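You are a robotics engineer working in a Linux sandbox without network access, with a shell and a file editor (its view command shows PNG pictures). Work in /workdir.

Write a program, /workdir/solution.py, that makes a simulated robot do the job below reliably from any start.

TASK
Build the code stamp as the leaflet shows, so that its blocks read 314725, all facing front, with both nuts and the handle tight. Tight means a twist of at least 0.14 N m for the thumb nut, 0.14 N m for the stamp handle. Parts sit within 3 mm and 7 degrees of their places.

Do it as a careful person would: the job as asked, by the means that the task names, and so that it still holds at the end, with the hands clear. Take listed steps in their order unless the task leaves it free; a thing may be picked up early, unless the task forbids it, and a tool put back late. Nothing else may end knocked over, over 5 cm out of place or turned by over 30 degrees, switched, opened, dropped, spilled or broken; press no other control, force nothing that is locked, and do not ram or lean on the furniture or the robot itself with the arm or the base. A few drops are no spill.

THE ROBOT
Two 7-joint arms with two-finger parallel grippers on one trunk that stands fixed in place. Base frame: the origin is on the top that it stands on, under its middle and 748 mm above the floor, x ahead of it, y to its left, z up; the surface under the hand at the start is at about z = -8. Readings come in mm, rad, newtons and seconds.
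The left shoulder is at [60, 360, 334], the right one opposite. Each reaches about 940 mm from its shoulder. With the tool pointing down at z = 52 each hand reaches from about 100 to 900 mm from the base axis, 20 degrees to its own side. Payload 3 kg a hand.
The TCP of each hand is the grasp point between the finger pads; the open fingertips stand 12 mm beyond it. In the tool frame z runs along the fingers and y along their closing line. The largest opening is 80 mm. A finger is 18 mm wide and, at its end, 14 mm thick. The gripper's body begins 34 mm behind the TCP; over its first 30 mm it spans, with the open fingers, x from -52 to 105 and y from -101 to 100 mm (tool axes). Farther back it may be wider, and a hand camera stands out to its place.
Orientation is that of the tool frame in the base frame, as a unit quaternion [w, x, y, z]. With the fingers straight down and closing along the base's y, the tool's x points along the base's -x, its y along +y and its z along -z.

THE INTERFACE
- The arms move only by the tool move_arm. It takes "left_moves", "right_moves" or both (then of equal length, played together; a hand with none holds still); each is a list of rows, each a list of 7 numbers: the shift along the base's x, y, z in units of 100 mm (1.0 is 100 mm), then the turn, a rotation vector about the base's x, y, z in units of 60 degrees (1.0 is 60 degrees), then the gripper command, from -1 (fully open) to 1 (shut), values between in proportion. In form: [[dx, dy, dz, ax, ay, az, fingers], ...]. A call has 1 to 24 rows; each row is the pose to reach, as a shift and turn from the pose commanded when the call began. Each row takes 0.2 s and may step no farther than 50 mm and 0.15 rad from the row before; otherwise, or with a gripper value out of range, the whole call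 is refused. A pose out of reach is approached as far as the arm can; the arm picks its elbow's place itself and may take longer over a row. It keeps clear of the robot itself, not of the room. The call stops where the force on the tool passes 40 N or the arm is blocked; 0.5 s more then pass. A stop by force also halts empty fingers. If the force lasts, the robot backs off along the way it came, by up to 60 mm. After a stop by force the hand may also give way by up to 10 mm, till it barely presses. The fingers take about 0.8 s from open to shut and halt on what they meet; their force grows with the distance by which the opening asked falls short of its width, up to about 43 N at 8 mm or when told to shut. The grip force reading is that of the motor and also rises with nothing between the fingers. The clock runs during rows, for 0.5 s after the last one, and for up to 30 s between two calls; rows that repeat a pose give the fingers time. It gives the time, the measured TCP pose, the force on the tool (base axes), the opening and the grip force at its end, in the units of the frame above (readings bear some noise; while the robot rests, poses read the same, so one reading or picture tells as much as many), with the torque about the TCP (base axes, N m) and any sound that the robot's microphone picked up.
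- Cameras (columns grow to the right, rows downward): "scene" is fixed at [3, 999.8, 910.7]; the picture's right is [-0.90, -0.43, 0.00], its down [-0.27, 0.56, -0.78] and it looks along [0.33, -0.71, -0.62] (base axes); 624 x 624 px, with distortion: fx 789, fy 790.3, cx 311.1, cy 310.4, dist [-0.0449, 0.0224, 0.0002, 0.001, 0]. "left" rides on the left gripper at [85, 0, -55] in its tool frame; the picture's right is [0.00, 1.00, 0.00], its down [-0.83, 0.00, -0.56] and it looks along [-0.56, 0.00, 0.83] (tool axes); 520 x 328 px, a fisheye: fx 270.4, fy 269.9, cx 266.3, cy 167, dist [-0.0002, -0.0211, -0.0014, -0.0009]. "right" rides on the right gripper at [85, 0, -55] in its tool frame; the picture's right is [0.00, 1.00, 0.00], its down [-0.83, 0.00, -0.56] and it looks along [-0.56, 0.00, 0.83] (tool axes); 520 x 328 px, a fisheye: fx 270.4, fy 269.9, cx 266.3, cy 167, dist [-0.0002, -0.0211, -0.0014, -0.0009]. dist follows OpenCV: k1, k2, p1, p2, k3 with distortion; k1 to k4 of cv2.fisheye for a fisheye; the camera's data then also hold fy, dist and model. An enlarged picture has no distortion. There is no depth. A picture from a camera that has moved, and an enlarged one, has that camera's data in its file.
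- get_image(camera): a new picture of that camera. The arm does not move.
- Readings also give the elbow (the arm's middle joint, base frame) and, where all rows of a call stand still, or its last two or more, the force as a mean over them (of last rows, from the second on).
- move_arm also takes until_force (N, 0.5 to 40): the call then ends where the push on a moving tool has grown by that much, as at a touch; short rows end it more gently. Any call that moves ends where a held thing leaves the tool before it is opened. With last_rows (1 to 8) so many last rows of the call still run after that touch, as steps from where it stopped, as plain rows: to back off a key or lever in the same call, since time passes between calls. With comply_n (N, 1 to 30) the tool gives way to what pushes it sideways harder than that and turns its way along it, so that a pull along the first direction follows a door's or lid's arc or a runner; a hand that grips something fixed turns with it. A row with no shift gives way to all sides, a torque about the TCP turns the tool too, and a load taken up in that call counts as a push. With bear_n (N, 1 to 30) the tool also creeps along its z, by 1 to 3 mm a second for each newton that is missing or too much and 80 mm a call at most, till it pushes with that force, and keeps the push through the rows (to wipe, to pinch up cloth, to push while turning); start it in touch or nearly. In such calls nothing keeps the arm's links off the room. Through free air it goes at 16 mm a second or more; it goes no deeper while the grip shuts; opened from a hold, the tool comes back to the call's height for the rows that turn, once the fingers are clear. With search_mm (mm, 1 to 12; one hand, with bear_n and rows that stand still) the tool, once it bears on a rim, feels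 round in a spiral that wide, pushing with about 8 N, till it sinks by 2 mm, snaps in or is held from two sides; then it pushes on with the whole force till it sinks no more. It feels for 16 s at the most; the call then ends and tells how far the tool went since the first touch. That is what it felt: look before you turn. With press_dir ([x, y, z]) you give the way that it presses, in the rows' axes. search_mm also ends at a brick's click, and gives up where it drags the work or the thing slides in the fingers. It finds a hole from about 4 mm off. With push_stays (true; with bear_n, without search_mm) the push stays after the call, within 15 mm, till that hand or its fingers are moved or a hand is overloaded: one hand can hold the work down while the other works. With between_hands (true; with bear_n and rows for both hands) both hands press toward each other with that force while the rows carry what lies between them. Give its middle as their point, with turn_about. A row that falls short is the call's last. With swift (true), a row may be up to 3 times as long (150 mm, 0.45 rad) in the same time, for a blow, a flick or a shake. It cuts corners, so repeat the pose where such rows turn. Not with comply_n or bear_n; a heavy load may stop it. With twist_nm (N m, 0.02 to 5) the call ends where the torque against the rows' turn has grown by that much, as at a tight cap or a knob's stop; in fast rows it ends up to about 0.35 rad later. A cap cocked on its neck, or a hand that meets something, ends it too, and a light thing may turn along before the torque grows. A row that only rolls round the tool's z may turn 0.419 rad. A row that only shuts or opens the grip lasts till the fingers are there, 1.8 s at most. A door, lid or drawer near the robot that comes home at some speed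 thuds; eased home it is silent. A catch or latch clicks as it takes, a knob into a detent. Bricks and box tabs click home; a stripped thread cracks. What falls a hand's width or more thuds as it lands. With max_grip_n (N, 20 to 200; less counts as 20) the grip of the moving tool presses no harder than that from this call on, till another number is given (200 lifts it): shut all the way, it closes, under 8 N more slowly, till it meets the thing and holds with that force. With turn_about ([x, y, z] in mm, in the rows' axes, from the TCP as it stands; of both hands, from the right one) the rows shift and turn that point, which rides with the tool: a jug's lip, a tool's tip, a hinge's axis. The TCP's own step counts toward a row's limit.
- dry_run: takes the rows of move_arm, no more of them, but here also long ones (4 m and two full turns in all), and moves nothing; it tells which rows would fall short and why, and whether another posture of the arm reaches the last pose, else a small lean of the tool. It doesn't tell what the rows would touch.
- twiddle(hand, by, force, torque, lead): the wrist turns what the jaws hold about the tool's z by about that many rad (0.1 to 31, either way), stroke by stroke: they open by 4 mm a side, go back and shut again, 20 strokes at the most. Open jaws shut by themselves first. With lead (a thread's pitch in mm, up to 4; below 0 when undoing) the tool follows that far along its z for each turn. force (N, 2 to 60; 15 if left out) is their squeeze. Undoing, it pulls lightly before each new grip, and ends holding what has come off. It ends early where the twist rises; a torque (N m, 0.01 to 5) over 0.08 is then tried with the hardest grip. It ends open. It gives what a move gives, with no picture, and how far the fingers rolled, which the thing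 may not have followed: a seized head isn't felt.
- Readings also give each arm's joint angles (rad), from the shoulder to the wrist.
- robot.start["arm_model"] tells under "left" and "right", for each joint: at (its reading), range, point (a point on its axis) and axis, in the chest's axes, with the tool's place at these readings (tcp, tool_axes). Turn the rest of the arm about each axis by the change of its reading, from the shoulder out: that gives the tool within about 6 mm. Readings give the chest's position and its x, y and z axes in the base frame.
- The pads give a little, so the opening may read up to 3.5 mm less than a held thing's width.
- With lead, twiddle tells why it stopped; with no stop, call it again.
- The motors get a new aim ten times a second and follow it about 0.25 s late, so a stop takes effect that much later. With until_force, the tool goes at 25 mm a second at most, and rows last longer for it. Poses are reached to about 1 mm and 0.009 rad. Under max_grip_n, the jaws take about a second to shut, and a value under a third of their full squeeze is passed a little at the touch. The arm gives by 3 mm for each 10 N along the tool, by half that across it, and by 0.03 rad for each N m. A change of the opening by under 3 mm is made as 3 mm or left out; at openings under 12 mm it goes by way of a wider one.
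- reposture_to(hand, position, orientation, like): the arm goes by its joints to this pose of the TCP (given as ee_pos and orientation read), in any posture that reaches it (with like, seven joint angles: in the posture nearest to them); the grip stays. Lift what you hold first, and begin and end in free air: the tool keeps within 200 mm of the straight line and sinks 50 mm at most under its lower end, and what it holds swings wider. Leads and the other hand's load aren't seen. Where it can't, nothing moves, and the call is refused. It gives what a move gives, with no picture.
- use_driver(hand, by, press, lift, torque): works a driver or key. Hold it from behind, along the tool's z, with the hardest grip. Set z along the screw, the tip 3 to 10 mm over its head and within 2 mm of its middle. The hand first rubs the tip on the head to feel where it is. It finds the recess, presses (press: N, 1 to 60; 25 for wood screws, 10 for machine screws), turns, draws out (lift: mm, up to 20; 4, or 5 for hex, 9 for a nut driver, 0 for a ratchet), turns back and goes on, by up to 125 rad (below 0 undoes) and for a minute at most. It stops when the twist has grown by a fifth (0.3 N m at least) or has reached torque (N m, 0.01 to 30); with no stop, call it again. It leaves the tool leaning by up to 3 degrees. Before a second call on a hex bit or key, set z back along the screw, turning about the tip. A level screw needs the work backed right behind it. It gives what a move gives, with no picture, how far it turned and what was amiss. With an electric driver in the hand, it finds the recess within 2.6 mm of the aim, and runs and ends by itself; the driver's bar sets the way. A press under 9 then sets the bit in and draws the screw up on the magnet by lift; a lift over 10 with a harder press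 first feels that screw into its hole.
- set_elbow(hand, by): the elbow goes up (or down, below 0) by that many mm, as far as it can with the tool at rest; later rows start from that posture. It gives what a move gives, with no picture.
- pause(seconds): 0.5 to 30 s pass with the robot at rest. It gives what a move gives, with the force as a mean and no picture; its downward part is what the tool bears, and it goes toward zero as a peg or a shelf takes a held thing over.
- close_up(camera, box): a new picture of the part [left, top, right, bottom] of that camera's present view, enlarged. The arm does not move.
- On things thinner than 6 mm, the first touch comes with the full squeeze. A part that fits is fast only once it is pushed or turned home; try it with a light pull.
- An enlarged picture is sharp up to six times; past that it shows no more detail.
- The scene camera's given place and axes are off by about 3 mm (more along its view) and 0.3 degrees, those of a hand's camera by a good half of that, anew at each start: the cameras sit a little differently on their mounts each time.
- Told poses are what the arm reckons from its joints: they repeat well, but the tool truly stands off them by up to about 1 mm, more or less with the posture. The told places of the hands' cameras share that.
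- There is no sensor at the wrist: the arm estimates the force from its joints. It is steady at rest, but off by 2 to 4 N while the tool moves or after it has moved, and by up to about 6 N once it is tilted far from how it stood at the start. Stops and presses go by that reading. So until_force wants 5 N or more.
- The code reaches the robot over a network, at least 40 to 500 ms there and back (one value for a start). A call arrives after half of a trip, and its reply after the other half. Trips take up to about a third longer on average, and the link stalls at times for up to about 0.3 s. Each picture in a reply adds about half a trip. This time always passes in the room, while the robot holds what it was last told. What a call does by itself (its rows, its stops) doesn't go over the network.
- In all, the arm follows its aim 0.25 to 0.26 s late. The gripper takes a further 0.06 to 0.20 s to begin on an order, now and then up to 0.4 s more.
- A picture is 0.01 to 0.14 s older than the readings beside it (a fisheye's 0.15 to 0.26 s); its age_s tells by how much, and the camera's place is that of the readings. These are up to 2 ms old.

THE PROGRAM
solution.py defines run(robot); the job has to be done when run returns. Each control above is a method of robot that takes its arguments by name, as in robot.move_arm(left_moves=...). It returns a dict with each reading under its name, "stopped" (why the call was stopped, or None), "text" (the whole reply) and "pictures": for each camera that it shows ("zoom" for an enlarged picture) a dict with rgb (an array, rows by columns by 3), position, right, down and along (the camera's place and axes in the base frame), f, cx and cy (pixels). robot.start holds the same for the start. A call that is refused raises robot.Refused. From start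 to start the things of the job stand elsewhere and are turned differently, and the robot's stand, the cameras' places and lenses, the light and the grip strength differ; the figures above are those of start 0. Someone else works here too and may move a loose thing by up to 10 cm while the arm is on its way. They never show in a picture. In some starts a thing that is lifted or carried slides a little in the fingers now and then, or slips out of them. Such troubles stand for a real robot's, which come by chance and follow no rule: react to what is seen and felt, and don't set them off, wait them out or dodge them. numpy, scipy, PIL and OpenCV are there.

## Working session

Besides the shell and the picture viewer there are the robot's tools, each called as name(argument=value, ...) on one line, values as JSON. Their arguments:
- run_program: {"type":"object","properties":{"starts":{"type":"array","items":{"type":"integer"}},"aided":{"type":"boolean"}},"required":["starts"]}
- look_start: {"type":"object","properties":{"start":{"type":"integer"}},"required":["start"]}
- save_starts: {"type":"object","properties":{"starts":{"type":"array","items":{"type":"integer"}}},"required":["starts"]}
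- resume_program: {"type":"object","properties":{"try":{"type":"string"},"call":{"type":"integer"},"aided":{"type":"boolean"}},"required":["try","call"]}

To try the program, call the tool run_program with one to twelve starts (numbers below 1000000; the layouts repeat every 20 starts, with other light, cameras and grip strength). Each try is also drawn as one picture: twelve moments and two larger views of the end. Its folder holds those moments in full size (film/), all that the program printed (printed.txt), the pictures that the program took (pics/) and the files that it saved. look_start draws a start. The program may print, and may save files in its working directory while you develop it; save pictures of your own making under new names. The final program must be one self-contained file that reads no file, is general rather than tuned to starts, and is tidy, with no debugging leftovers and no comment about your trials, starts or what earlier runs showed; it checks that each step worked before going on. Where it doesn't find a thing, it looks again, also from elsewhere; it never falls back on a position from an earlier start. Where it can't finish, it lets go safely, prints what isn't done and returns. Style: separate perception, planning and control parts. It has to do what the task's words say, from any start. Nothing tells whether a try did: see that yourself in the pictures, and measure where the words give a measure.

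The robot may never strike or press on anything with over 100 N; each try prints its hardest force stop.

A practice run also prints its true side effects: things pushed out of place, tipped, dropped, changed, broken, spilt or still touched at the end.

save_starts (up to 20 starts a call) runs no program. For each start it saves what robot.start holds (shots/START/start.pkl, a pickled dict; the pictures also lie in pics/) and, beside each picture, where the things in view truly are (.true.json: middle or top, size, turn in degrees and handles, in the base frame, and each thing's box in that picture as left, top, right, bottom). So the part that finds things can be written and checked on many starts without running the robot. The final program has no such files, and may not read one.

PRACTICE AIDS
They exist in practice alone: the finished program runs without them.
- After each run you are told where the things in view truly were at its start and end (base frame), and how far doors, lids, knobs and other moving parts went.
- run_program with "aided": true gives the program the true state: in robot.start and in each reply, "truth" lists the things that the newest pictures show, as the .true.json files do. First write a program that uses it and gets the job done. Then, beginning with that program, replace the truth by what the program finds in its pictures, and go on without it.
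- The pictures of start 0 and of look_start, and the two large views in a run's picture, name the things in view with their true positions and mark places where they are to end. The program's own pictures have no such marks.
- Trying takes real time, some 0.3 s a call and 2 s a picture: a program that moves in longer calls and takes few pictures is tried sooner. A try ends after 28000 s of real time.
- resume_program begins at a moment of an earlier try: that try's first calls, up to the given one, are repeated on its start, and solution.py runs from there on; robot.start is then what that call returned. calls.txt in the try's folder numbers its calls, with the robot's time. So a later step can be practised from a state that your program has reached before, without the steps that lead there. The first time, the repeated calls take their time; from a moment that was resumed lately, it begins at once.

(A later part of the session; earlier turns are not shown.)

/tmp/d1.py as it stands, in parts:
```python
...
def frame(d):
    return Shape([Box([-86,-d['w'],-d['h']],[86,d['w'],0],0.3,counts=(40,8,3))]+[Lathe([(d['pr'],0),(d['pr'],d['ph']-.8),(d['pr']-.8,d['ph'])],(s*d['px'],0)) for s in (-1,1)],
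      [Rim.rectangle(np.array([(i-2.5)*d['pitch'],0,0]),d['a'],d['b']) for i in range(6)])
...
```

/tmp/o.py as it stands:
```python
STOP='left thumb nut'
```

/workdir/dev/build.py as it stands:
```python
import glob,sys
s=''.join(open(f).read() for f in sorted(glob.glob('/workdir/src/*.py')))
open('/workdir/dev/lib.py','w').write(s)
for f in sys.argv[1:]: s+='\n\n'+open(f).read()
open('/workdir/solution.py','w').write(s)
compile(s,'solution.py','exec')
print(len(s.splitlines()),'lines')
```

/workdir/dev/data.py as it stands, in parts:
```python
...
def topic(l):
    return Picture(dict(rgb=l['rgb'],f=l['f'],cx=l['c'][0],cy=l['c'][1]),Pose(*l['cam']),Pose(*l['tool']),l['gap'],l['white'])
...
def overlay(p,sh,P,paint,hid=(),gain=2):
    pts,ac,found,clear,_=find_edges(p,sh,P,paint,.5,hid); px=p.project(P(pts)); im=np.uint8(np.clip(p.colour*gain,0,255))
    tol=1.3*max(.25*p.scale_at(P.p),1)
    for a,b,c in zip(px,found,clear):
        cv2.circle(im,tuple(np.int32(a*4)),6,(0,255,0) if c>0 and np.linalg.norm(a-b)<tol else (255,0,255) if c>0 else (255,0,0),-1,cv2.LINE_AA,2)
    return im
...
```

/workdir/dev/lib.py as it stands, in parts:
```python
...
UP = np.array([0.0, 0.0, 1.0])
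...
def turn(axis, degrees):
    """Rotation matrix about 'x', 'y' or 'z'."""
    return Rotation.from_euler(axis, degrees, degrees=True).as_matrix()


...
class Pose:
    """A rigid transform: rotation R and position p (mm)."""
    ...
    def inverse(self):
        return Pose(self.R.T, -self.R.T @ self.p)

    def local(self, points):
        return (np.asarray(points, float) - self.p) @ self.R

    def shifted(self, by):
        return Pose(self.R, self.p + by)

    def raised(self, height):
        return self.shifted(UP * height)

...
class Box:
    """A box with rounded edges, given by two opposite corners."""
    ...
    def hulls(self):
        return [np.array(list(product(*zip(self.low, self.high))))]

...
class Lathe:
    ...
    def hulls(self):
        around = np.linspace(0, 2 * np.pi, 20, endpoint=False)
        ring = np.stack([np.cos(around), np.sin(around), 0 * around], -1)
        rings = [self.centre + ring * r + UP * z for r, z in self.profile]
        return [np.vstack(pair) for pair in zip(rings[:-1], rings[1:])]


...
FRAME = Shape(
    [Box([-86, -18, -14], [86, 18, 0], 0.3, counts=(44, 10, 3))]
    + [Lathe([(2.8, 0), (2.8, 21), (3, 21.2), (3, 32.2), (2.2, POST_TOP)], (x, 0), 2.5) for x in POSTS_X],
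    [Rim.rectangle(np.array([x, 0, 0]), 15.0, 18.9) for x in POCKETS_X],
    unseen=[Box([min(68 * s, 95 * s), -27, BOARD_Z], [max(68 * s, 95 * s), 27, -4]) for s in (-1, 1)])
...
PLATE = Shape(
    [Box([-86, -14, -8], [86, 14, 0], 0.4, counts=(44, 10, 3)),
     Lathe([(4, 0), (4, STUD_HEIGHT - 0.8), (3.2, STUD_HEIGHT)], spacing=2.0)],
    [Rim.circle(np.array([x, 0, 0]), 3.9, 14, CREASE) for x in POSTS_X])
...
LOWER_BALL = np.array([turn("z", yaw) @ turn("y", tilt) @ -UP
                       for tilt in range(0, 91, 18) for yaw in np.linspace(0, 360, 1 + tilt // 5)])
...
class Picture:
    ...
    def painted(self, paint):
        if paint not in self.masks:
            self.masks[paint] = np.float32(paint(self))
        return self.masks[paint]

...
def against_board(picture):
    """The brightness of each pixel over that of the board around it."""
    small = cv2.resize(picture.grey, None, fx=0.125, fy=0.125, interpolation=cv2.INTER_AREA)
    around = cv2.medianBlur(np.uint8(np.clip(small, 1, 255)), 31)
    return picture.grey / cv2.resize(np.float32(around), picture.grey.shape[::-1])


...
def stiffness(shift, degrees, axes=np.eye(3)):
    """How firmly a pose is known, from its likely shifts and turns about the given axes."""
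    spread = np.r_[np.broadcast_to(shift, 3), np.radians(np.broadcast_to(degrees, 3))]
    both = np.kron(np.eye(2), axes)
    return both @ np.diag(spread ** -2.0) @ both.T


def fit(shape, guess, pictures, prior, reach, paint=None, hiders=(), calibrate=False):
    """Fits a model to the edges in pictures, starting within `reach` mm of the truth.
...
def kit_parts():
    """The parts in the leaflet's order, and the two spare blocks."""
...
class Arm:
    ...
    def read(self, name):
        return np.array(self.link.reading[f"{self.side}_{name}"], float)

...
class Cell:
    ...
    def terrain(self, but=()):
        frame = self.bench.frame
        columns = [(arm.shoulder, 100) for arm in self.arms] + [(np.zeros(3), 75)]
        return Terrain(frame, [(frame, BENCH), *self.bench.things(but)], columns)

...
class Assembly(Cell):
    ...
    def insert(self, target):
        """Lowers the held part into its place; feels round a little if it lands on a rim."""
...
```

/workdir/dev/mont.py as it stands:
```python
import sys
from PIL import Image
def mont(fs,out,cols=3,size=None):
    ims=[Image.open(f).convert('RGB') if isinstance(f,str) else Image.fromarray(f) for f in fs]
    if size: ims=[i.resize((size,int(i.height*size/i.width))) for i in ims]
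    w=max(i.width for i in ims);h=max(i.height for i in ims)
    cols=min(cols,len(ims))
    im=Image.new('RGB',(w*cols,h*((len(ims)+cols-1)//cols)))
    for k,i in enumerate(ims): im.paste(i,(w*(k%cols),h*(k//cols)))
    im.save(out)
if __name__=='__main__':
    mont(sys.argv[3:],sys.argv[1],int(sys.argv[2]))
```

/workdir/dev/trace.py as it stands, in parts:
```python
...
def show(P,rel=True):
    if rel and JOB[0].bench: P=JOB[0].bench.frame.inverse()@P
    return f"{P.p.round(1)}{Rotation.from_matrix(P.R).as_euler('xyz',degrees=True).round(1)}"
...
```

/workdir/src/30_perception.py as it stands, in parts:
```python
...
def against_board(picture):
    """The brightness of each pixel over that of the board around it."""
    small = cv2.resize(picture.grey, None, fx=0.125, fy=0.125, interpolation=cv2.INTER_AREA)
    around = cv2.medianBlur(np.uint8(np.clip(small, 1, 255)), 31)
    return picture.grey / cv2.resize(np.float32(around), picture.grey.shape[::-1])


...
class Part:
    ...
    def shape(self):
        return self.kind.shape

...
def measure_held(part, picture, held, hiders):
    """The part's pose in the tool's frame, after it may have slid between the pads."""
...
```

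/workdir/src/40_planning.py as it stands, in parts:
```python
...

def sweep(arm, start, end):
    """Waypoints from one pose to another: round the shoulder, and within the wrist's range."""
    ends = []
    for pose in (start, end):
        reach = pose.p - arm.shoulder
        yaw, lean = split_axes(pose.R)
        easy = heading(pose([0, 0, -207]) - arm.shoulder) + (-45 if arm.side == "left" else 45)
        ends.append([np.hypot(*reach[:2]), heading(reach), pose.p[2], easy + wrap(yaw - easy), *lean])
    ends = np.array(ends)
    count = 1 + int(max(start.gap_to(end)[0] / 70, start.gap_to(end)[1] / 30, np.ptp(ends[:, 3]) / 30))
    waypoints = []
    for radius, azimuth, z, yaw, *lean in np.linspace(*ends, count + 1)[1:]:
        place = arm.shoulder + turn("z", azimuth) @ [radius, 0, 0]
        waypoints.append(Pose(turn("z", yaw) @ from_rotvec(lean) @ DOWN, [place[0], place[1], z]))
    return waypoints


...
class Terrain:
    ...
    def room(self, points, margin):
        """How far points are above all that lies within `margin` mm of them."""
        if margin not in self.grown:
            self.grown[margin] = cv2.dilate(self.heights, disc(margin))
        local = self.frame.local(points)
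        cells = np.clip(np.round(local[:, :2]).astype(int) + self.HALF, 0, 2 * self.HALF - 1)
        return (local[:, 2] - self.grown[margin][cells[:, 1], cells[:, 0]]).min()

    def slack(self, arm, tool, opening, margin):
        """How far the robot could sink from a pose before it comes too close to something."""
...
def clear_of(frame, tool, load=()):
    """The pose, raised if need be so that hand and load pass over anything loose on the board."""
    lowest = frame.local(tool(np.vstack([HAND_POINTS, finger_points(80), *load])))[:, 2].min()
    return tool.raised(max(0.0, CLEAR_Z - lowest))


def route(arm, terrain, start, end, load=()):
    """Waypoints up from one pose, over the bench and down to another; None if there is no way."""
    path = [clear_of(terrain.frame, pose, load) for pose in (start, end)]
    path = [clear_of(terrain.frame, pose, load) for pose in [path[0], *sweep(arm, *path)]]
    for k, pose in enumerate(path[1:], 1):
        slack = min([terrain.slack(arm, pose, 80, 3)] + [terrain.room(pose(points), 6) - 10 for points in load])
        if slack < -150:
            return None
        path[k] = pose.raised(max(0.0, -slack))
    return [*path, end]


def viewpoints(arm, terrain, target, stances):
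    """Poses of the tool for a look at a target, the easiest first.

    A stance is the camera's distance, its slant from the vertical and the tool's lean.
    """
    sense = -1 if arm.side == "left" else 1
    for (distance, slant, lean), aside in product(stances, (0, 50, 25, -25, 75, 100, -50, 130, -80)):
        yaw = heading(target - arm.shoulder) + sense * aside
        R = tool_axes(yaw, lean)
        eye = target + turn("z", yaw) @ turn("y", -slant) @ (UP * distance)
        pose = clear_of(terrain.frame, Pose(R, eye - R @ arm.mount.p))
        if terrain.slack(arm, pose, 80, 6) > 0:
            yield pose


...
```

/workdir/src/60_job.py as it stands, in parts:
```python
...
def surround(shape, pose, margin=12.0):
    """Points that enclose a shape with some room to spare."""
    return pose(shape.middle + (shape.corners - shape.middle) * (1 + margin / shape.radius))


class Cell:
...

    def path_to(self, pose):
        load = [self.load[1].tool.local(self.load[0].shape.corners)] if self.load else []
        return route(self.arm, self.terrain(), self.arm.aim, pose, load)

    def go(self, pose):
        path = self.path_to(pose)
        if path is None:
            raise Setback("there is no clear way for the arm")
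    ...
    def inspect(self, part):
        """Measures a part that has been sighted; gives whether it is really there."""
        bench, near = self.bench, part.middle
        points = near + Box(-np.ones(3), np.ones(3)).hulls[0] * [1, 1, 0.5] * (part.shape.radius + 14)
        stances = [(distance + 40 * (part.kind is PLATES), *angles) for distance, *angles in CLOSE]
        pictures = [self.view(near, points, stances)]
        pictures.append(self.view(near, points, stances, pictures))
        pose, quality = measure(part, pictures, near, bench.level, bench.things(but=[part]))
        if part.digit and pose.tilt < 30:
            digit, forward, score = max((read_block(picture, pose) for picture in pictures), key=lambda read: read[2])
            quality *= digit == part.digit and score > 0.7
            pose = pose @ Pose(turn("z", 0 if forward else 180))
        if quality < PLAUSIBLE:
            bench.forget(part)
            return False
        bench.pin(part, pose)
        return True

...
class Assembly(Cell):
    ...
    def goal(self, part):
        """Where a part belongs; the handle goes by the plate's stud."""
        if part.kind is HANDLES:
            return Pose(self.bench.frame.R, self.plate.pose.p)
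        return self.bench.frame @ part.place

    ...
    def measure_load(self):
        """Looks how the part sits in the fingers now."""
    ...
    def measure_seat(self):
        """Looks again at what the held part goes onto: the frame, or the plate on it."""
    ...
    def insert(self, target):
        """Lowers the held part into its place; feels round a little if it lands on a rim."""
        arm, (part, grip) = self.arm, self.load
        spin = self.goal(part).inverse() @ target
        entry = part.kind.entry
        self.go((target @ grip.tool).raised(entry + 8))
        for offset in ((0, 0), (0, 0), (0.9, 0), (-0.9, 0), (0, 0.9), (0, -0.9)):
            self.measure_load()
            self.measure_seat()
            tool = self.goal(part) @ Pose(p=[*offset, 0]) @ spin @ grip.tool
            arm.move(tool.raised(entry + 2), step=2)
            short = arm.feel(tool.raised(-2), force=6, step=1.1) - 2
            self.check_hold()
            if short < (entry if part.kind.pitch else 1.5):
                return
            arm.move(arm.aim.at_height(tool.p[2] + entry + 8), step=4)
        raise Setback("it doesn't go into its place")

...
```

run_program(starts=[4])

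```text
start 4: the program ran to its end; ended at 402 s after 266 calls; force stops 0; side effects: none; picture: runs/017_start4/film.png
truly, at the start (base frame, mm): number one block middle [272.0, 182.0, 25.0], turned -85.0 degrees; number two block middle [198.0, 226.0, 25.0], turned -85.0 degrees; number three block middle [280.0, 82.0, 25.0], turned -85.0 degrees; number four block middle [206.0, 126.0, 25.0], turned -85.0 degrees; number five block middle [268.0, 232.0, 25.0], turned -85.0 degrees; number seven block middle [211.0, 76.0, 25.0], turned -85.0 degrees; back plate middle [343.0, -294.0, 29.0], turned -85.0 degrees; thumb nut middle [247.0, -232.0, 17.0], turned -85.0 degrees; thumb nut middle [252.0, -292.0, 17.0], turned -85.0 degrees; stamp handle middle [258.0, -366.0, 45.0], turned -85.0 degrees; leaflet middle [573.0, -52.0, 130.0], turned -85.0 degrees; number zero block middle [276.0, 132.0, 25.0], turned -85.0 degrees
truly, at the end (base frame, mm): number one block middle [271.0, -39.0, 27.0], turned -85.0 degrees; number two block middle [276.0, -99.0, 27.0], turned -85.0 degrees; number three block middle [269.0, -20.0, 27.0], turned -85.0 degrees; number four block middle [272.0, -60.0, 27.0], turned -85.0 degrees; number five block middle [278.0, -120.0, 27.0], turned -85.0 degrees; number seven block middle [275.0, -80.0, 27.0], turned -85.0 degrees; back plate middle [343.0, -294.0, 29.0], turned -85.0 degrees; thumb nut middle [247.0, -232.0, 17.0], turned -85.0 degrees; thumb nut middle [252.0, -292.0, 17.0], turned -85.0 degrees; stamp handle middle [258.0, -366.0, 45.0], turned -85.0 degrees; red t-shirt middle [316.0, 445.0, 34.0], its own corners (two of the hem, then the upper outer ends) [[248.0, 446.0, 3.0],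 [310.0, 444.0, 3.0], [358.0, 358.0, 4.0], [254.0, 502.0, 2.0]], the middle of its top edge [420.0, 430.0, 3.0], 19% lying open; returns basket middle [326.0, 437.0, 30.0], turned -85.0 degrees
back plate: the left camera can't get a view
back plate: the left camera can't get a view
back plate: the left camera can't get a view
back plate: the left camera can't get a view
back plate: the left camera can't get a view
back plate: the left camera can't get a view
back plate: the left camera can't get a view
back plate: the left camera can't get a view
back plate: the left camera can't get a view
back plate: the left camera can't get a view
Not done: back plate couldn't be fitted
```

```bash
cd /workdir && cut -c1-230 runs/017_start4/trace.txt | head -90
```

```text
[21|42s]  feel short 6.2 [0.6 0.4 6.1] F[ 0.2 -0.1  2. ] gap0.0 gf22.3 0.0s
[23|45s]  calibrate left [272.8 -69.4  29. ][  0.    0.1 -85.2] mount[-0.08 -1.52 -0.12] 1.1s
[28|50s]  survey #5 [240   0] plate[230  50   0]t0 b nut[162 -40 -13]t13 b nut[219 -40 -11]t3 andle[297 -40  15]t2 4.3s
[45|90s]  feel short 7.6 [0.1 0.1 7.6] F[ 0.  -0.6  0.8] gap0.0 gf20.1 0.0s
[47|93s]  calibrate right [273.4 -68.8  28.5][  0.    0.1 -85.1] mount[ 0.86 -0.02 -2.07] 1.1s
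[52|97s]  survey #10 [0 0] ock 3[-151   20   -3]t3 ock 1[-266   28  -11]t90 ock 4[-212  -47  -10]t91 ock 7[-151  -51   -3]t3 plate[231  49   0]t0 b nut[161 -38 -13]t12 b nut[222 -39 -14]t6 andle[298 -41  15]t2 4.7s
[57|107s]  survey #11 [-240    0] ock 3[-150   20   -3]t2 ock 1[-250   20   -3]t1 ock 4[-200  -50   -3]t1 ock 7[-150  -50   -3]t2 ock 2[-300  -50   -3]t3 ock 5[-301   20   -3]t3 plate[231  49   0]t0 b nut[161 -38 -13]t12 b nut[222
[57|107s] ===== block 3
[65|119s]   measure#13 block 3 [-149.8   20.    -2.9][  0.    0.1 180. ] q0.80 1.4s
[67|119s]  plan right final=True cost0.2 w24 pick95.0,[-0.  0. -0.] place95.0,[-0. -0.  0.] target[-50.    0.   -0.9][0. 0. 0.] 0.3s
[71|126s]   remeasure#14 [-149.9   19.9   -2.9][-0.1  0.8  0. ] d[-0.2  0.1  0. ] q0.95 0.1s
[77|137s]   measure_held#15 d[-0.3  0.1 -0. ][ 0.  -0.6 -0.1] q0.84 gap23.5 0.5s
[79|139s]  measure_seat #16 [ 0.1 -0.1 -0. ][ 0. -0. -0.] 0.2s
[81|145s]  feel short 2.2 [0.1 0.2 2.2] F[ 0.3 -0.8  1.6] gap23.5 gf29.1 0.0s
[85|150s]   remeasure#17 [-49.9   0.   -0.6][-0.1  0.9 -0. ] d[ 0.  -0.2  0. ] q0.96 0.1s
[85|150s] ===== block 1
[93|158s]   measure#19 block 1 [-250.    20.1   -3.1][   0.1    0.1 -180. ] q0.79 1.4s
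[95|158s]  plan right final=True cost0.5 w24 pick95.0,[ 0.  0. -0.] place95.0,[-0. -0. -0.] target[-30.   -0.   -0.9][0. 0. 0.] 0.3s
[99|164s]   remeasure#20 [-250.3   20.1   -3.3][ 0.1  0.3 -0. ] d[-0.1  0.2 -0.2] q0.88 0.1s
[105|176s]   measure_held#21 d[-0.4 -0.8 -1.5][ 0.  -0.5 -0.2] q0.80 gap23.2 0.6s
[107|179s]  measure_seat #22 [0.1 0.  0.1][ 0. -0.  0.] 0.3s
[109|186s]  feel short 1.9 [-0.2  0.2  1.8] F[-0.1  1.1  1.1] gap23.2 gf29.4 0.0s
[113|190s]   remeasure#23 [-30.3  -0.1  -0.6][-0.   1.  -0.2] d[0.1 0.2 0.5] q0.96 0.1s
[113|190s] ===== block 4
[121|198s]   measure#25 block 4 [-200.4  -50.1   -3.1][-0.1 -0.1 -0. ] q0.76 1.2s
[123|198s]  plan right final=True cost0.4 w24 pick95.0,[-0.  0.  0.] place95.0,[-0. -0.  0.] target[-10.    0.   -0.9][0. 0. 0.] 0.3s
[127|204s]   remeasure#26 [-200.8  -49.9   -3.4][-0.   0.5 -0. ] d[ 0.2  0.5 -0.3] q0.88 0.1s
[133|216s]   measure_held#27 d[-0.1  0.  -0. ][-0.  -0.2  0.1] q0.87 gap23.5 0.6s
[135|218s]  measure_seat #28 [ 0.2 -0.  -0.1][ 0. -0. -0.] 0.3s
[137|225s]  feel short 2.0 [-0.2 -0.4  2. ] F[-0.2  0.2  1.9] gap23.5 gf28.8 0.0s
[141|230s]   remeasure#29 [-9.9 -0.4 -0.6][-0.   1.1  0.1] d[-0.1  0.2  0.3] q0.97 0.1s
[141|230s] ===== block 7
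[149|238s]   measure#31 block 7 [-150.6  -50.    -2.7][  0.1   0.  179.9] q0.81 1.3s
[151|238s]  plan right final=True cost0.4 w24 pick95.0,[-0.  0. -0.] place95.0,[-0. -0.  0.] target[10.   0.  -0.9][0. 0. 0.] 0.3s
[155|244s]   remeasure#32 [-150.7  -50.    -2.7][-0.2  0.6  0.1] d[0.  0.1 0.1] q0.92 0.1s
[161|256s]   measure_held#33 d[-0.1 -0.2 -0.4][-0.  -0.1 -0.1] q0.79 gap23.5 0.7s
[163|258s]  measure_seat #34 [0.1 0.4 0.2][-0.  -0.   0.1] 0.3s
[165|265s]  feel short 1.9 [ 0.2 -0.2  1.9] F[ 0.3 -0.1  1.1] gap23.5 gf29.3 0.0s
[169|270s]   remeasure#35 [10.3  0.2 -0.5][-0.   1.2  0.1] d[-0.  -0.   0.5] q0.94 0.1s
[169|270s] ===== block 2
[170|270s]   dry  row 6, 7 (row 6: the arm would meet the other arm; short by 17.0 mm and 0.017 rad
[171|270s]   dry  row 6, 7 (row 6: the arm would meet the other arm; short by 18.0 mm and 0.052 rad
[179|282s]   measure#37 block 2 [-300.7  -49.9   -3. ][  0.1   0.  179.6] q0.78 1.1s
[181|282s]   dry  row 5 (row 5: the arm would meet the other arm; short by 7.0 mm and 0.0 rad; anot
[183|282s]   dry  row 5 (row 5: the arm would meet the other arm; short by 6.0 mm and 0.0 rad; anot
[185|282s]   dry  row 5 (row 5: the arm would meet the other arm; short by 7.0 mm and 0.0 rad; anot
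[187|282s]   dry  row 5 (row 5: the arm would meet the other arm; short by 7.0 mm and 0.0 rad; anot
[189|282s]   dry  row 5 (row 5: the arm would meet the other arm; short by 6.0 mm and 0.0 rad; anot
[191|282s]   dry  row 5 (row 5: the arm would meet the other arm; short by 7.0 mm and 0.0 rad; anot
[193|282s]  plan right final=False cost0.5 w24 pick95.0,[ -0. -15.   0.] place100.0,[  0. -15.  -0.] target[-60.   75.   -3.1][-0.1 -0.   5. ] 2.1s
[197|292s]   remeasure#38 [-301.3  -50.    -3.6][-0.1  2.1 -0.1] d[-0.2  0.5 -0.6] q0.85 0.1s
[203|305s]   measure_held#39 d[-0.2 -0.2  0.4][-0.1 -0.5 -0.2] q0.68 gap23.2 0.7s
[205|309s]  feel short 1.5 [0.3 0.5 1.4] F[ 0.1 -1.   1.4] gap23.2 gf28.6 0.0s
[215|321s]   measure#41 block 2 [-60.8  75.7  -3.4][-0.1 -0.   5.3] q0.87 1.3s
[217|321s]  plan right final=True cost0.5 w24 pick100.0,[-0. -0. -0.] place95.0,[-0. -0.  0.] target[30.   0.  -0.9][0. 0. 0.] 0.2s
[221|327s]   remeasure#42 [-60.6  75.6  -3. ][-0.   1.1  5.4] d[-0.1 -0.2  0.4] q0.94 0.1s
[227|338s]   measure_held#43 d[ 0.  -0.2  0.5][0.1 0.  0. ] q0.84 gap23.5 0.7s
[229|340s]  measure_seat #44 [-0.  0. -0.][ 0. -0.  0.] 0.3s
[231|347s]  feel short 2.2 [0.  0.2 2.2] F[-0.1 -0.7  2.1] gap23.5 gf29.6 0.0s
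[235|352s]   remeasure#45 [30.1 -0.  -0.5][-0.   0.9  0. ] d[-0.  -0.3  0.2] q0.97 0.1s
[235|352s] ===== block 5
[243|361s]   measure#47 block 5 [-300.6   20.4   -3.1][  0.1   0.  179.9] q0.75 1.0s
[245|361s]  plan right final=True cost1.2 w24 pick95.0,[-0.  0. -0.] place95.0,[-0. -0. -0.] target[50.  -0.  -0.9][0. 0. 0.] 0.2s
[249|367s]   remeasure#48 [-300.4   20.3   -3. ][-0.1  0.6 -0.1] d[-0.  -0.1  0.1] q0.91 0.1s
[256|381s]   measure_held#49 d[-0.1 -0.1 -0.2][-0.1 -0.  -0.1] q0.73 gap23.5 0.8s
[258|384s]  measure_seat #50 [0.1 0.1 0.1][ 0. -0. -0.] 0.3s
[260|390s]  feel short 1.8 [-0.4 -0.1  1.7] F[0.3 0.3 2.8] gap23.5 gf29.2 0.0s
[264|395s]   remeasure#51 [50.3 -0.1 -0.7][-0.  -1.5  0.2] d[ 0.3 -0.2  0.5] q0.92 0.1s
[264|395s] ===== back plate
[266|401s] SETBACK the left camera can't get a view
[266|401s] SETBACK the left camera can't get a view
[266|401s] SETBACK the left camera can't get a view
[266|401s] SETBACK the left camera can't get a view
[266|401s] SETBACK the left camera can't get a view
[266|401s] SETBACK the left camera can't get a view
[266|401s] SETBACK the left camera can't get a view
[266|401s] SETBACK the left camera can't get a view
[266|401s] SETBACK the left camera can't get a view
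[266|401s] SETBACK the left camera can't get a view
```

```bash
cd /workdir && python3 - <<'E'
s=open('/workdir/src/40_planning.py').read()
s=s.replace('''def sweep(arm, start, end):
    """Waypoints from one pose to another: round the shoulder, and within the wrist's range."""''','''def sweep(arm, start, end, tuck=0.0):
    """Waypoints from one pose to another: round the shoulder, and within the wrist's range.

    Half way, the hand is drawn towards the shoulder by `tuck` mm.
    """''')
s=s.replace('''    for radius, azimuth, z, yaw, *lean in np.linspace(*ends, count + 1)[1:]:
        place = arm.shoulder + turn("z", azimuth) @ [radius, 0, 0]
''','''    for k, (radius, azimuth, z, yaw, *lean) in enumerate(np.linspace(*ends, count + 1)[1:], 1):
        place = arm.shoulder + turn("z", azimuth) @ [radius - tuck * np.sin(np.pi * k / count), 0, 0]
''')
a=s.index('    path = [clear_of(terrain.frame, pose, load) for pose in (start, end)]'); b=s.index('def viewpoints')
s=s[:a]+'''    first, last = (clear_of(terrain.frame, pose, load) for pose in (start, end))
    for tuck, climb in product((40, 150), (0, 70, 140, -60)):
        path = [clear_of(terrain.frame, pose, load) for pose in sweep(arm, first, last, tuck)]
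        lifts = [max(0.0, -terrain.slack(arm, pose, 80, 12), *(10 - terrain.room(pose(points), 15) for points in load))
                 for pose in path]
        if max(lifts) < climb:
            return [first, *(pose.raised(lift) for pose, lift in zip(path, lifts)), end]
    return None


'''.replace("for tuck, climb in","for climb, tuck in")+s[b:]
open('/workdir/src/40_planning.py','w').write(s)
E
echo "STOP='right thumb nut'; RESUME='/workdir/runs/017_start4'" > /tmp/o.py; python3 dev/build.py dev/trace.py /tmp/o.py
```

```text
1813 lines
```

resume_program(try="017_start4", call=264)

```text
start 4: the program crashed; ended at 442 s after 25 calls; force stops 0; side effects: cs plate is still touched; picture: runs/018_start4/film.png
truly, at the start (base frame, mm): number one block middle [272.0, 182.0, 25.0], turned -85.0 degrees; number two block middle [198.0, 226.0, 25.0], turned -85.0 degrees; number three block middle [280.0, 82.0, 25.0], turned -85.0 degrees; number four block middle [206.0, 126.0, 25.0], turned -85.0 degrees; number five block middle [268.0, 232.0, 25.0], turned -85.0 degrees; number seven block middle [211.0, 76.0, 25.0], turned -85.0 degrees; back plate middle [343.0, -294.0, 29.0], turned -85.0 degrees; thumb nut middle [247.0, -232.0, 17.0], turned -85.0 degrees; thumb nut middle [252.0, -292.0, 17.0], turned -85.0 degrees; stamp handle middle [258.0, -366.0, 45.0], turned -85.0 degrees; leaflet middle [573.0, -52.0, 130.0], turned -85.0 degrees; number zero block middle [276.0, 132.0, 25.0], turned -85.0 degrees
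truly, at the end (base frame, mm): number one block middle [271.0, -39.0, 27.0], turned -85.0 degrees; number two block middle [276.0, -99.0, 27.0], turned -85.0 degrees; number three block middle [269.0, -20.0, 27.0], turned -85.0 degrees; number four block middle [272.0, -60.0, 27.0], turned -85.0 degrees; number five block middle [278.0, -120.0, 27.0], turned -85.0 degrees; number seven block middle [275.0, -80.0, 27.0], turned -85.0 degrees; back plate middle [275.0, -69.0, 141.0], turned -85.0 degrees; thumb nut middle [247.0, -232.0, 17.0], turned -85.0 degrees; thumb nut middle [252.0, -292.0, 17.0], turned -85.0 degrees; stamp handle middle [258.0, -366.0, 45.0], turned -85.0 degrees; stamp frame middle [274.0, -69.0, 38.0], turned -85.0 degrees; stamp kit board middle [303.0, -66.0, 11.0], turned -85.0 degrees; number zero block middle [276.0, 132.0, 25.0], turned -85.0 degrees; number six block middle [202.0, 176.0, 25.0], turned -85.0 degrees; leaflet middle [573.0, -52.0, 130.0], turned -85.0 degrees
back plate: it doesn't sit in the fingers as it should
Traceback (most recent call last):
  File "solution.py", line 1692, in install
    self.insert(transfer.target)
    ~~~~~~~~~~~^^^^^^^^^^^^^^^^^
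  File "solution.py", line 1631, in insert
    self.measure_load()
    ~~~~~~~~~~~~~~~~~^^
  File "solution.py", line 1581, in measure_load
    raise Setback("it doesn't sit in the fingers as it should")
<run_path>.Setback: it doesn't sit in the fingers as it should

During handling of the above exception, another exception occurred:

Traceback (most recent call last):
  File "solution.py", line 1807, in run
    try: _run(robot)
         ~~~~^^^^^^^
  File "solution.py", line 1713, in run
    assembly.build()
    ~~~~~~~~~~~~~~^^
  File "solution.py", line 1706, in build
    self.install(part)
    ~~~~~~~~~~~~^^^^^^
  File "solution.py", line 1781, in install
    return _install(self,part)
  File "solution.py", line 1700, in install
    self.recover()
    ~~~~~~~~~~~~^^
  File "solution.py", line 1766, in recover
    say('SETBACK',sys.exc_info()[1]); return _recover(self,*a)
                                             ~~~~~~~~^^^^^^^^^
  File "solution.py", line 1671, in recover
    self.set_down(transfer.target)
                  ^^^^^^^^^^^^^^^
AttributeError: 'NoneType' object has no attribute 'target'
```

```bash
cd /workdir && cut -c1-230 runs/018_start4/trace.txt | head -12; cat >> dev/data.py <<'E'
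def load(run): return pickle.load(open(f'/workdir/runs/{run}/log.pkl','rb'))
def world(l):
    "Bench-like view of a log entry: frame, parts by name"
    W,S=kit_parts(); parts={p.name:p for p in W+S}
    for n,P in l['poses'].items(): parts[n].pose=Pose(*P)
    F=Pose(*l['frame'])
    things=lambda *but:[(F,FRAME)]+[(p.pose,p.shape) for p in parts.values() if p.pose is not None and p.name not in but]
    return F,parts,things
def bright(p,gain=None):
    g=gain or 130/np.median(p.grey); return np.uint8(np.clip(p.colour*g,0,255))
E
python3 - <<'E'
import sys; sys.path.insert(0,'dev')
from data import *
L=load('018_start4'); out=[]
for l in L:
    p=topic(l); F,parts,things=world(l); pl=parts['back plate']
    if l['load']:
        P=p.tool@Pose(*l['load'][1:]).inverse()
        out+=[overlay(p,PLATE,P,pl.paint),np.uint8(np.dstack([p.painted(pl.paint)]*3)*255)]
    else: out.append(bright(p))
mont(out,'/tmp/m.png',3,480)
E
```

```text
[265|396s] ===== back plate
[276|417s]   measure#1 back plate [230.1  48.4  -1.3][  0.1   0.  179.8] q0.62 4.0s
[278|417s]  plan left final=True cost1.5 w28 pick-85.0,[0. 0. 0.] place-85.0,[0. 0. 0.] target[-0.  0. 23.][  0.   0. 180.] 0.3s
[282|427s]   remeasure#2 [230.2  48.5  -0.6][ -0.   -0.2 179.9] d[ 0.1 -0.1  0.7] q0.77 0.1s
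[288|439s]   measure_held#3 d[-0.  -0.4 -0.9][-0.  -0.3 -0.1] q0.27 gap27.3 0.9s
[288|439s] SETBACK it doesn't sit in the fingers as it should
[289|442s] Traceback (most recent call last):
  File "solution.py", line 1692, in install
    self.insert(transfer.target)
    ~~~~~~~~~~~^^^^^^^^^^^^^^^^^
  File "solution.py", line 1631, in insert
    self.measure_load()
```

View /tmp/m.png

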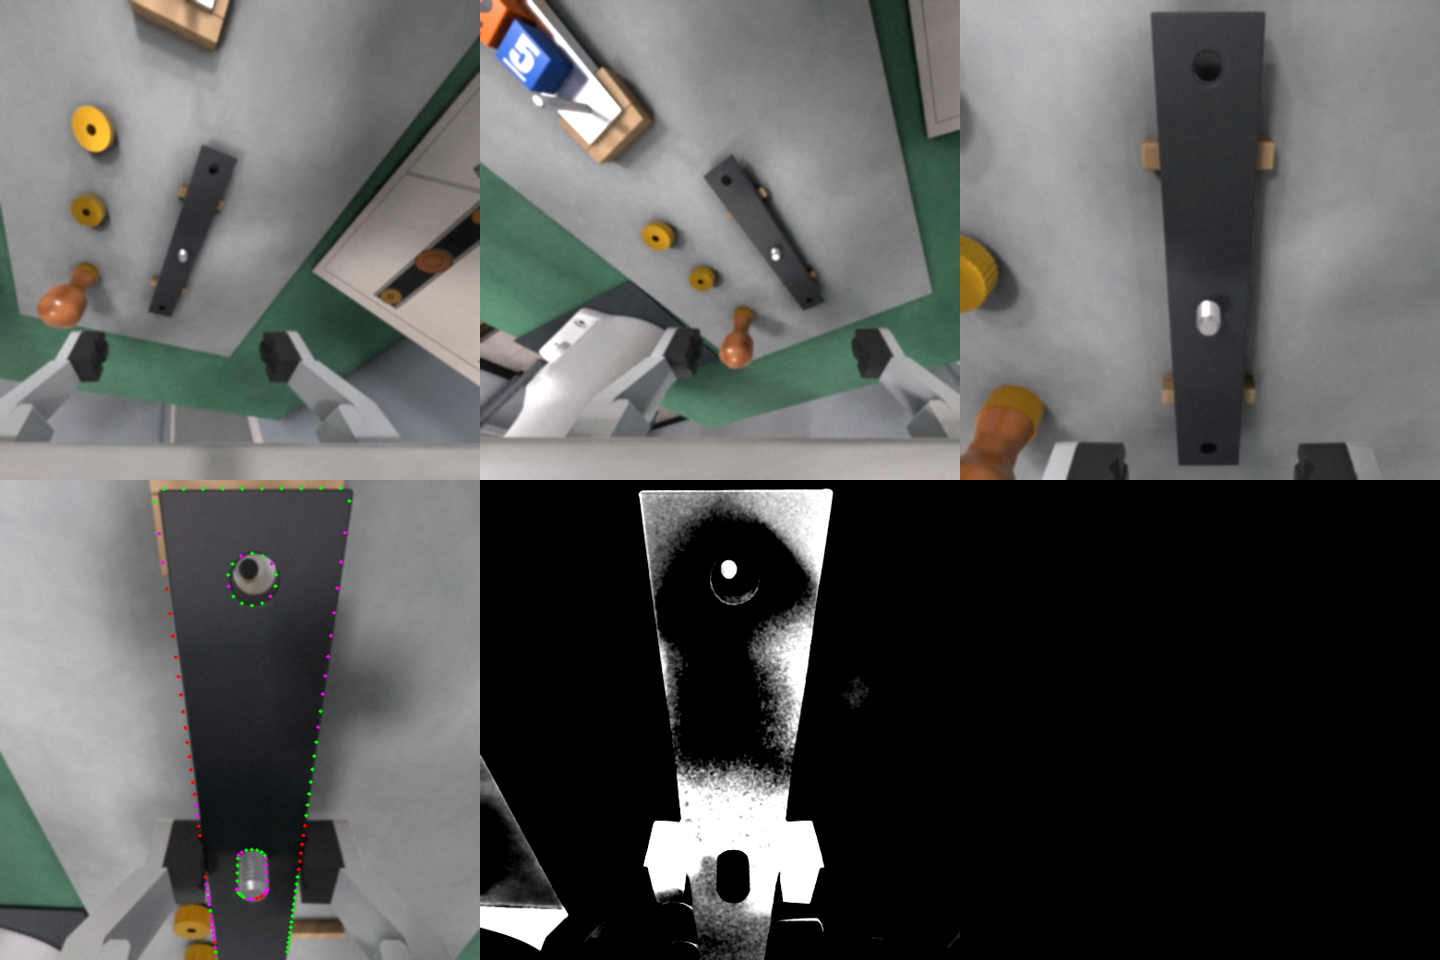

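```bash
cd /workdir && python3 - <<'E'
s=open('/workdir/src/30_perception.py').read()
s=s.replace('''    around = cv2.medianBlur(np.uint8(np.clip(small, 1, 255)), 31)
''','''    around = np.maximum(cv2.medianBlur(np.uint8(np.clip(small, 1, 255)), 31), 0.9 * np.percentile(small, 70))
''')
open('/workdir/src/30_perception.py','w').write(s)
s=open('/workdir/src/60_job.py').read()
s=s.replace('''        points = near + Box(-np.ones(3), np.ones(3)).hulls[0] * [1, 1, 0.5] * (part.shape.radius + 14)
''','''        points = np.vstack([surround(part.shape, part.pose, 22), near + 34 * LOWER_BALL, near + 28 * UP])
''')
s=s.replace('''        self.go((target @ grip.tool).raised(entry + 8))
''','''        beside = (target @ grip.tool).shifted(45 * self.bench.frame.R[:, 1])
        self.go(clear_of(self.bench.frame, beside, self.load_points()))
        self.measure_seat()
        self.go((self.goal(part) @ spin @ grip.tool).raised(entry + 8))
''')
s=s.replace('''            self.measure_load()
            self.measure_seat()
''','''            self.measure_load()
''')
s=s.replace('''    def path_to(self, pose):
        load = [self.load[1].tool.local(self.load[0].shape.corners)] if self.load else []
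        return route(self.arm, self.terrain(), self.arm.aim, pose, load)

    def go(self, pose):
        path = self.path_to(pose)
''','''    def load_points(self):
        return [self.load[1].tool.local(self.load[0].shape.corners)] if self.load else []

    def go(self, pose):
        path = route(self.arm, self.terrain(), self.arm.aim, pose, self.load_points())
''')
open('/workdir/src/60_job.py','w').write(s)
E
python3 dev/build.py dev/trace.py /tmp/o.py;  python3 - <<'E'
import sys; sys.path.insert(0,'dev')
from data import *
L=load('018_start4'); l=L[3]
p=topic(l); F,parts,things=world(l); pl=parts['back plate']; H=Pose(*l['load'][1:]).inverse()
H2,q=measure_held(pl,p,H,things()); print(show(H.inverse()@H2),q)
E
```

```text
1814 lines
[-0.03 -0.36 -0.89] [-0.01 -0.32 -0.1 ] 0.6261252200964725
```

resume_program(try="017_start4", call=264)

```text
start 4: the program ran to its end; ended at 1592 s after 704 calls; force stops 0; side effects: none; picture: runs/019_start4/film.png
truly, at the start (base frame, mm): number one block middle [272.0, 182.0, 25.0], turned -85.0 degrees; number two block middle [198.0, 226.0, 25.0], turned -85.0 degrees; number three block middle [280.0, 82.0, 25.0], turned -85.0 degrees; number four block middle [206.0, 126.0, 25.0], turned -85.0 degrees; number five block middle [268.0, 232.0, 25.0], turned -85.0 degrees; number seven block middle [211.0, 76.0, 25.0], turned -85.0 degrees; back plate middle [343.0, -294.0, 29.0], turned -85.0 degrees; thumb nut middle [247.0, -232.0, 17.0], turned -85.0 degrees; thumb nut middle [252.0, -292.0, 17.0], turned -85.0 degrees; stamp handle middle [258.0, -366.0, 45.0], turned -85.0 degrees; leaflet middle [573.0, -52.0, 130.0], turned -85.0 degrees; number zero block middle [276.0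, 132.0, 25.0], turned -85.0 degrees
truly, at the end (base frame, mm): number one block middle [271.0, -39.0, 27.0], turned -85.0 degrees; number three block middle [269.0, -20.0, 27.0], turned -85.0 degrees; number four block middle [272.0, -60.0, 27.0], turned -85.0 degrees; number seven block middle [275.0, -80.0, 27.0], turned -85.0 degrees; back plate middle [274.0, -70.0, 53.0], turned -85.0 degrees; thumb nut middle [247.0, -232.0, 17.0], turned -85.0 degrees; thumb nut middle [252.0, -292.0, 17.0], turned -85.0 degrees; stamp handle middle [258.0, -366.0, 45.0], turned -85.0 degrees; number zero block middle [276.0, 132.0, 25.0], turned -85.0 degrees; number six block middle [202.0, 176.0, 25.0], turned -85.0 degrees; stamp frame middle [274.0, -69.0, 38.0], turned -85.0 degrees; stamp kit board middle [303.0, -66.0, 11.0], turned -85.0 degrees; leaflet middle [573.0, -52.0, 130.0], turned -85.0 degrees; red t-shirt middle [316.0, 445.0, 34.0], its own corners (two of the hem, then the upper outer ends) [[248.0, 446.0, 3.0], [310.0, 444.0, 3.0], [358.0, 358.0, 4.0], [254.0, 502.0, 2.0]], the middle of its top edge [420.0, 430.0, 3.0], 19% lying open; returns basket middle [326.0, 437.0, 30.0], turned -85.0 degrees
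back plate: it isn't seen in its place
back plate: it wasn't found
back plate: it wasn't found
back plate: it wasn't found
back plate: it wasn't found
back plate: it wasn't found
back plate: it wasn't found
back plate: it wasn't found
back plate: it wasn't found
back plate: it wasn't found
Not done: back plate couldn't be fitted
```

```bash
cd /workdir && cut -c1-200 runs/019_start4/trace.txt | head -22; python3 - <<'E'
import sys; sys.path.insert(0,'dev')
from data import *
L=load('019_start4'); out=[]
for i,l in enumerate(L[:10]):
    p=topic(l); F,parts,things=world(l); pl=parts['back plate']; print(i,l['tag'])
    if l['tag']=='measure_seat': out.append(overlay(p,FRAME,F,None))
    elif l['tag']=='confirm': out+=[overlay(p,PLATE,pl.pose,pl.paint,things('back plate')),np.uint8(np.dstack([p.painted(pl.paint)]*3)*255)]
    elif i>5 and len(out)<6: out+=[bright(p)]
mont(out,'/tmp/m.png',3,480)
E
```

```text
[265|396s] ===== back plate
[276|416s]   measure#1 back plate [227.3  49.4 -15.2][ -5.4  13.1 178.7] q0.35 10.3s
[281|431s]  survey #2 [0. 0.] plate[224  47   1]t3 b nut[218 -42 -12]t1 b nut[159 -41 -12]t0 andle[296 -42  16]t2 ock 6[-250  -50   -3]t1 ock 0[-201   19   -3]t0 2.4s
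[289|443s]   measure#4 back plate [230.1  48.1  -1.4][ -2.5  -0.1 179.9] q0.61 9.7s
[291|443s]  plan left final=True cost1.6 w28 pick-85.0,[ 3.  0. -0.] place-85.0,[0. 0. 0.] target[-0.  0. 23.][  0.   0. 180.] 0.3s
[295|457s]   remeasure#5 [230.   48.2  -1.1][ -0.3  -0.1 179.9] d[0.1 0.1 0.3] q0.89 0.1s
[301|470s]  measure_seat #6 [ 0.4 -0.8 -0. ][-0.  0.  0.] 0.3s
[304|473s]   measure_held#7 d[ 0.1 -0.3 -0.3][ 0.  -0.2 -0.1] q0.63 gap27.3 0.9s
[307|482s]  feel short 1.8 [ 0.1 -0.2  1.8] F[ 0.6 -0.8  2.3] gap27.3 gf28.6 0.0s
[311|486s]   remeasure#8 [-0.1  0.1 22.3][   0.1    0.2 -179.9] d[-0.   0.3 -0.5] q0.09 0.1s
[311|486s] SETBACK it isn't seen in its place
[319|494s]   measure#10 back plate [-1.7 21.2 -2.2][ 73.8  15.  175.7] q0.26 10.8s
[324|510s]  survey #11 [ 0. -0.] b nut[159 -40 -12]t2 b nut[211 -41  -6]t86 andle[296 -41  16]t3 ock 6[-251  -49   -3]t1 ock 0[-201   20   -3]t0 2.6s
[329|517s]  survey #12 [0 0] b nut[159 -40 -12]t2 b nut[220 -41 -12]t3 andle[296 -41  16]t3 ock 6[-251  -49   -3]t1 ock 0[-201   20   -3]t0 2.8s
[334|525s]  survey #13 [   0 -110] b nut[221 -40 -13]t2 b nut[155 -40  -7]t89 andle[296 -41  16]t3 ock 6[-251  -49   -3]t1 ock 0[-201   20   -3]t0 3.0s
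[339|533s]  survey #14 [  0 120] b nut[221 -40 -13]t2 b nut[155 -40  -7]t89 andle[296 -41  16]t3 ock 6[-251  -49   -3]t1 ock 0[-201   20   -3]t0 2.9s
[344|541s]  survey #15 [240   0] b nut[161 -41 -13]t13 b nut[221 -41 -14]t9 andle[296 -41  14]t2 ock 6[-251  -49   -3]t1 ock 0[-201   20   -3]t0 3.3s
[352|562s]  survey #16 [-240    0] b nut[161 -41 -13]t13 b nut[221 -41 -14]t9 andle[296 -41  14]t2 ock 6[-251  -49   -2]t1 ock 0[-201   21   -3]t0 2.3s
[360|580s]  survey #17 [ 240 -110] plate[ 265 -142    0]t1 b nut[161 -41 -12]t9 b nut[221 -41 -13]t7 andle[297 -41  14]t2 ock 6[-251  -49   -2]t1 ock 0[-201   21   -3]t0 3.8s
[368|591s]   measure#19 back plate [ 262.8 -150.1  -15.3][ 15.6   0.  175. ] q0.36 4.8s
[376|614s]  survey #20 [-240 -110] b nut[161 -41 -12]t9 b nut[221 -41 -13]t7 andle[297 -41  14]t2 ock 6[-251  -49   -3]t2 ock 0[-201   22   -3]t0 2.3s
[384|633s]  survey #21 [240 120] b nut[219 -41 -12]t1 b nut[159 -40 -11]t3 andle[295 -42  16]t1 ock 6[-251  -49   -3]t2 ock 0[-201   22   -3]t0 2.0s
0 inspect
1 inspect
2 survey
3 inspect
4 inspect
5 reach_round
6 measure_seat
7 measure_load
8 confirm
9 inspect
```

View /tmp/m.png

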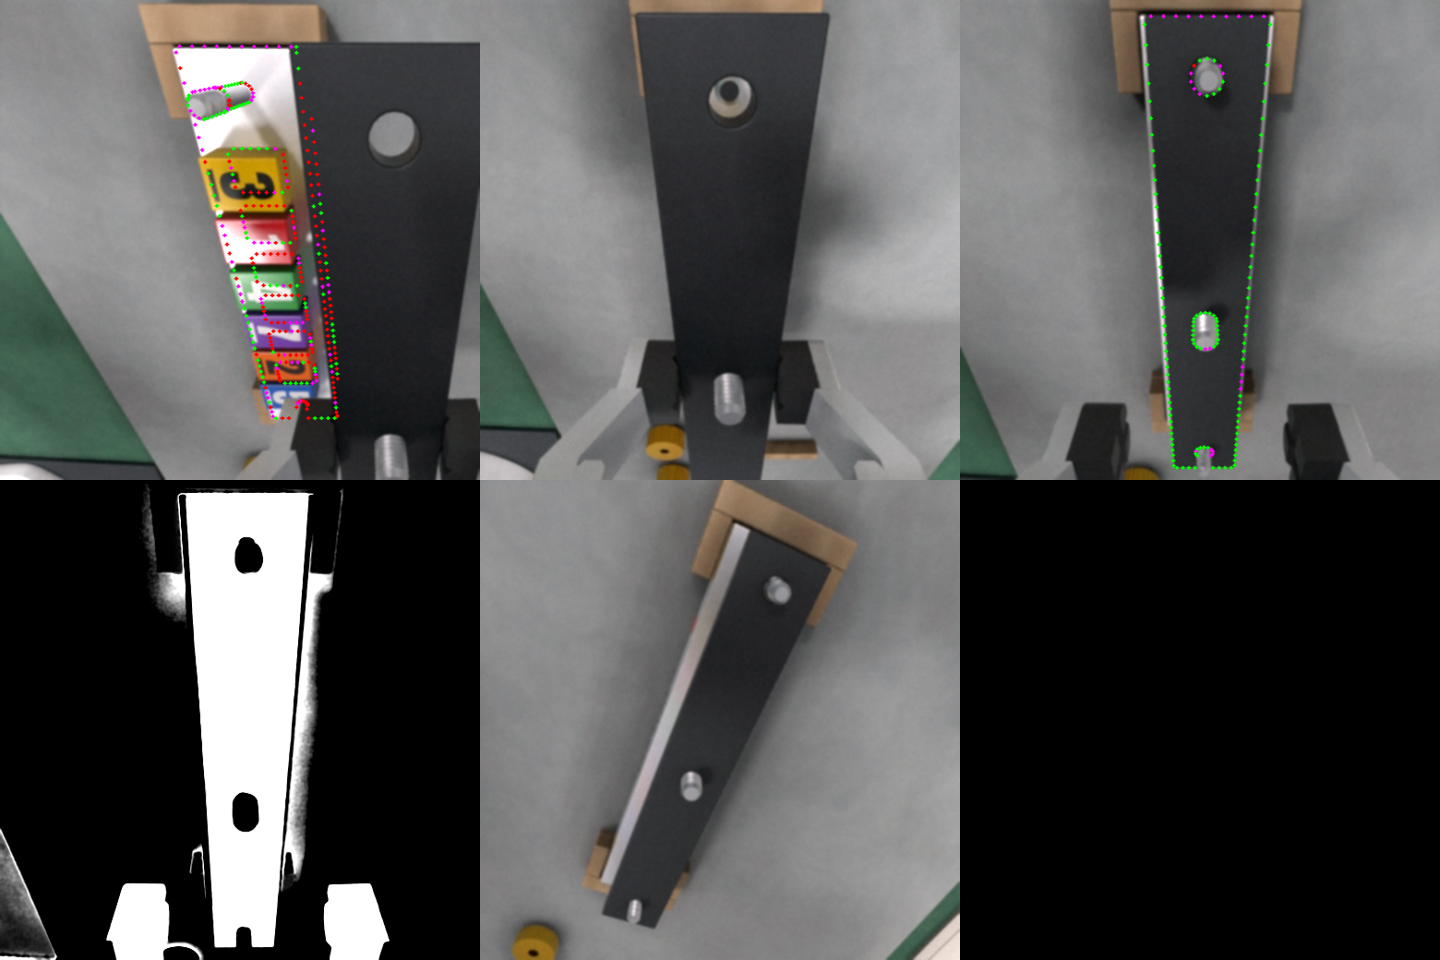

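```bash
cd /workdir && python3 - <<'E'
import sys; sys.path.insert(0,'dev')
from data import *
L=load('019_start4'); out=[]
for i in (0,1,3):
    l=L[i];p=topic(l); F,parts,things=world(l); pl=parts['back plate']
    P=fit(PLATE,F@Pose(p=[230,48.4,-1.2]),[topic(L[k]) for k in (0,1)],stiffness(2,(.1,.1,2)),2,pl.paint)
    print(show(F.inverse()@P[0]),P[1],show(F.inverse()@pl.pose))
    out.append(overlay(p,PLATE,P[0],pl.paint))
for i in (0,1,3): out.append(np.uint8(np.dstack([np.clip(against_board(topic(L[i])),0,1)]*2+[topic(L[i]).painted(black_paint)])*255))
mont(out,'/tmp/m.png',3,480)
E
```

```text
[230.15  48.33  -1.01] [ 0.03  0.01 -0.09] 0.7334905660377359 [230.29  48.45  -1.62] [  0.22  -0.1  179.81]
[230.15  48.33  -1.01] [ 0.03  0.01 -0.09] 0.7334905660377359 [230.29  48.45  -1.62] [  0.22  -0.1  179.81]
[230.15  48.33  -1.01] [ 0.03  0.01 -0.09] 0.7334905660377359 [223.99  47.37  -0.46] [ -1.75   2.63 178.56]
```

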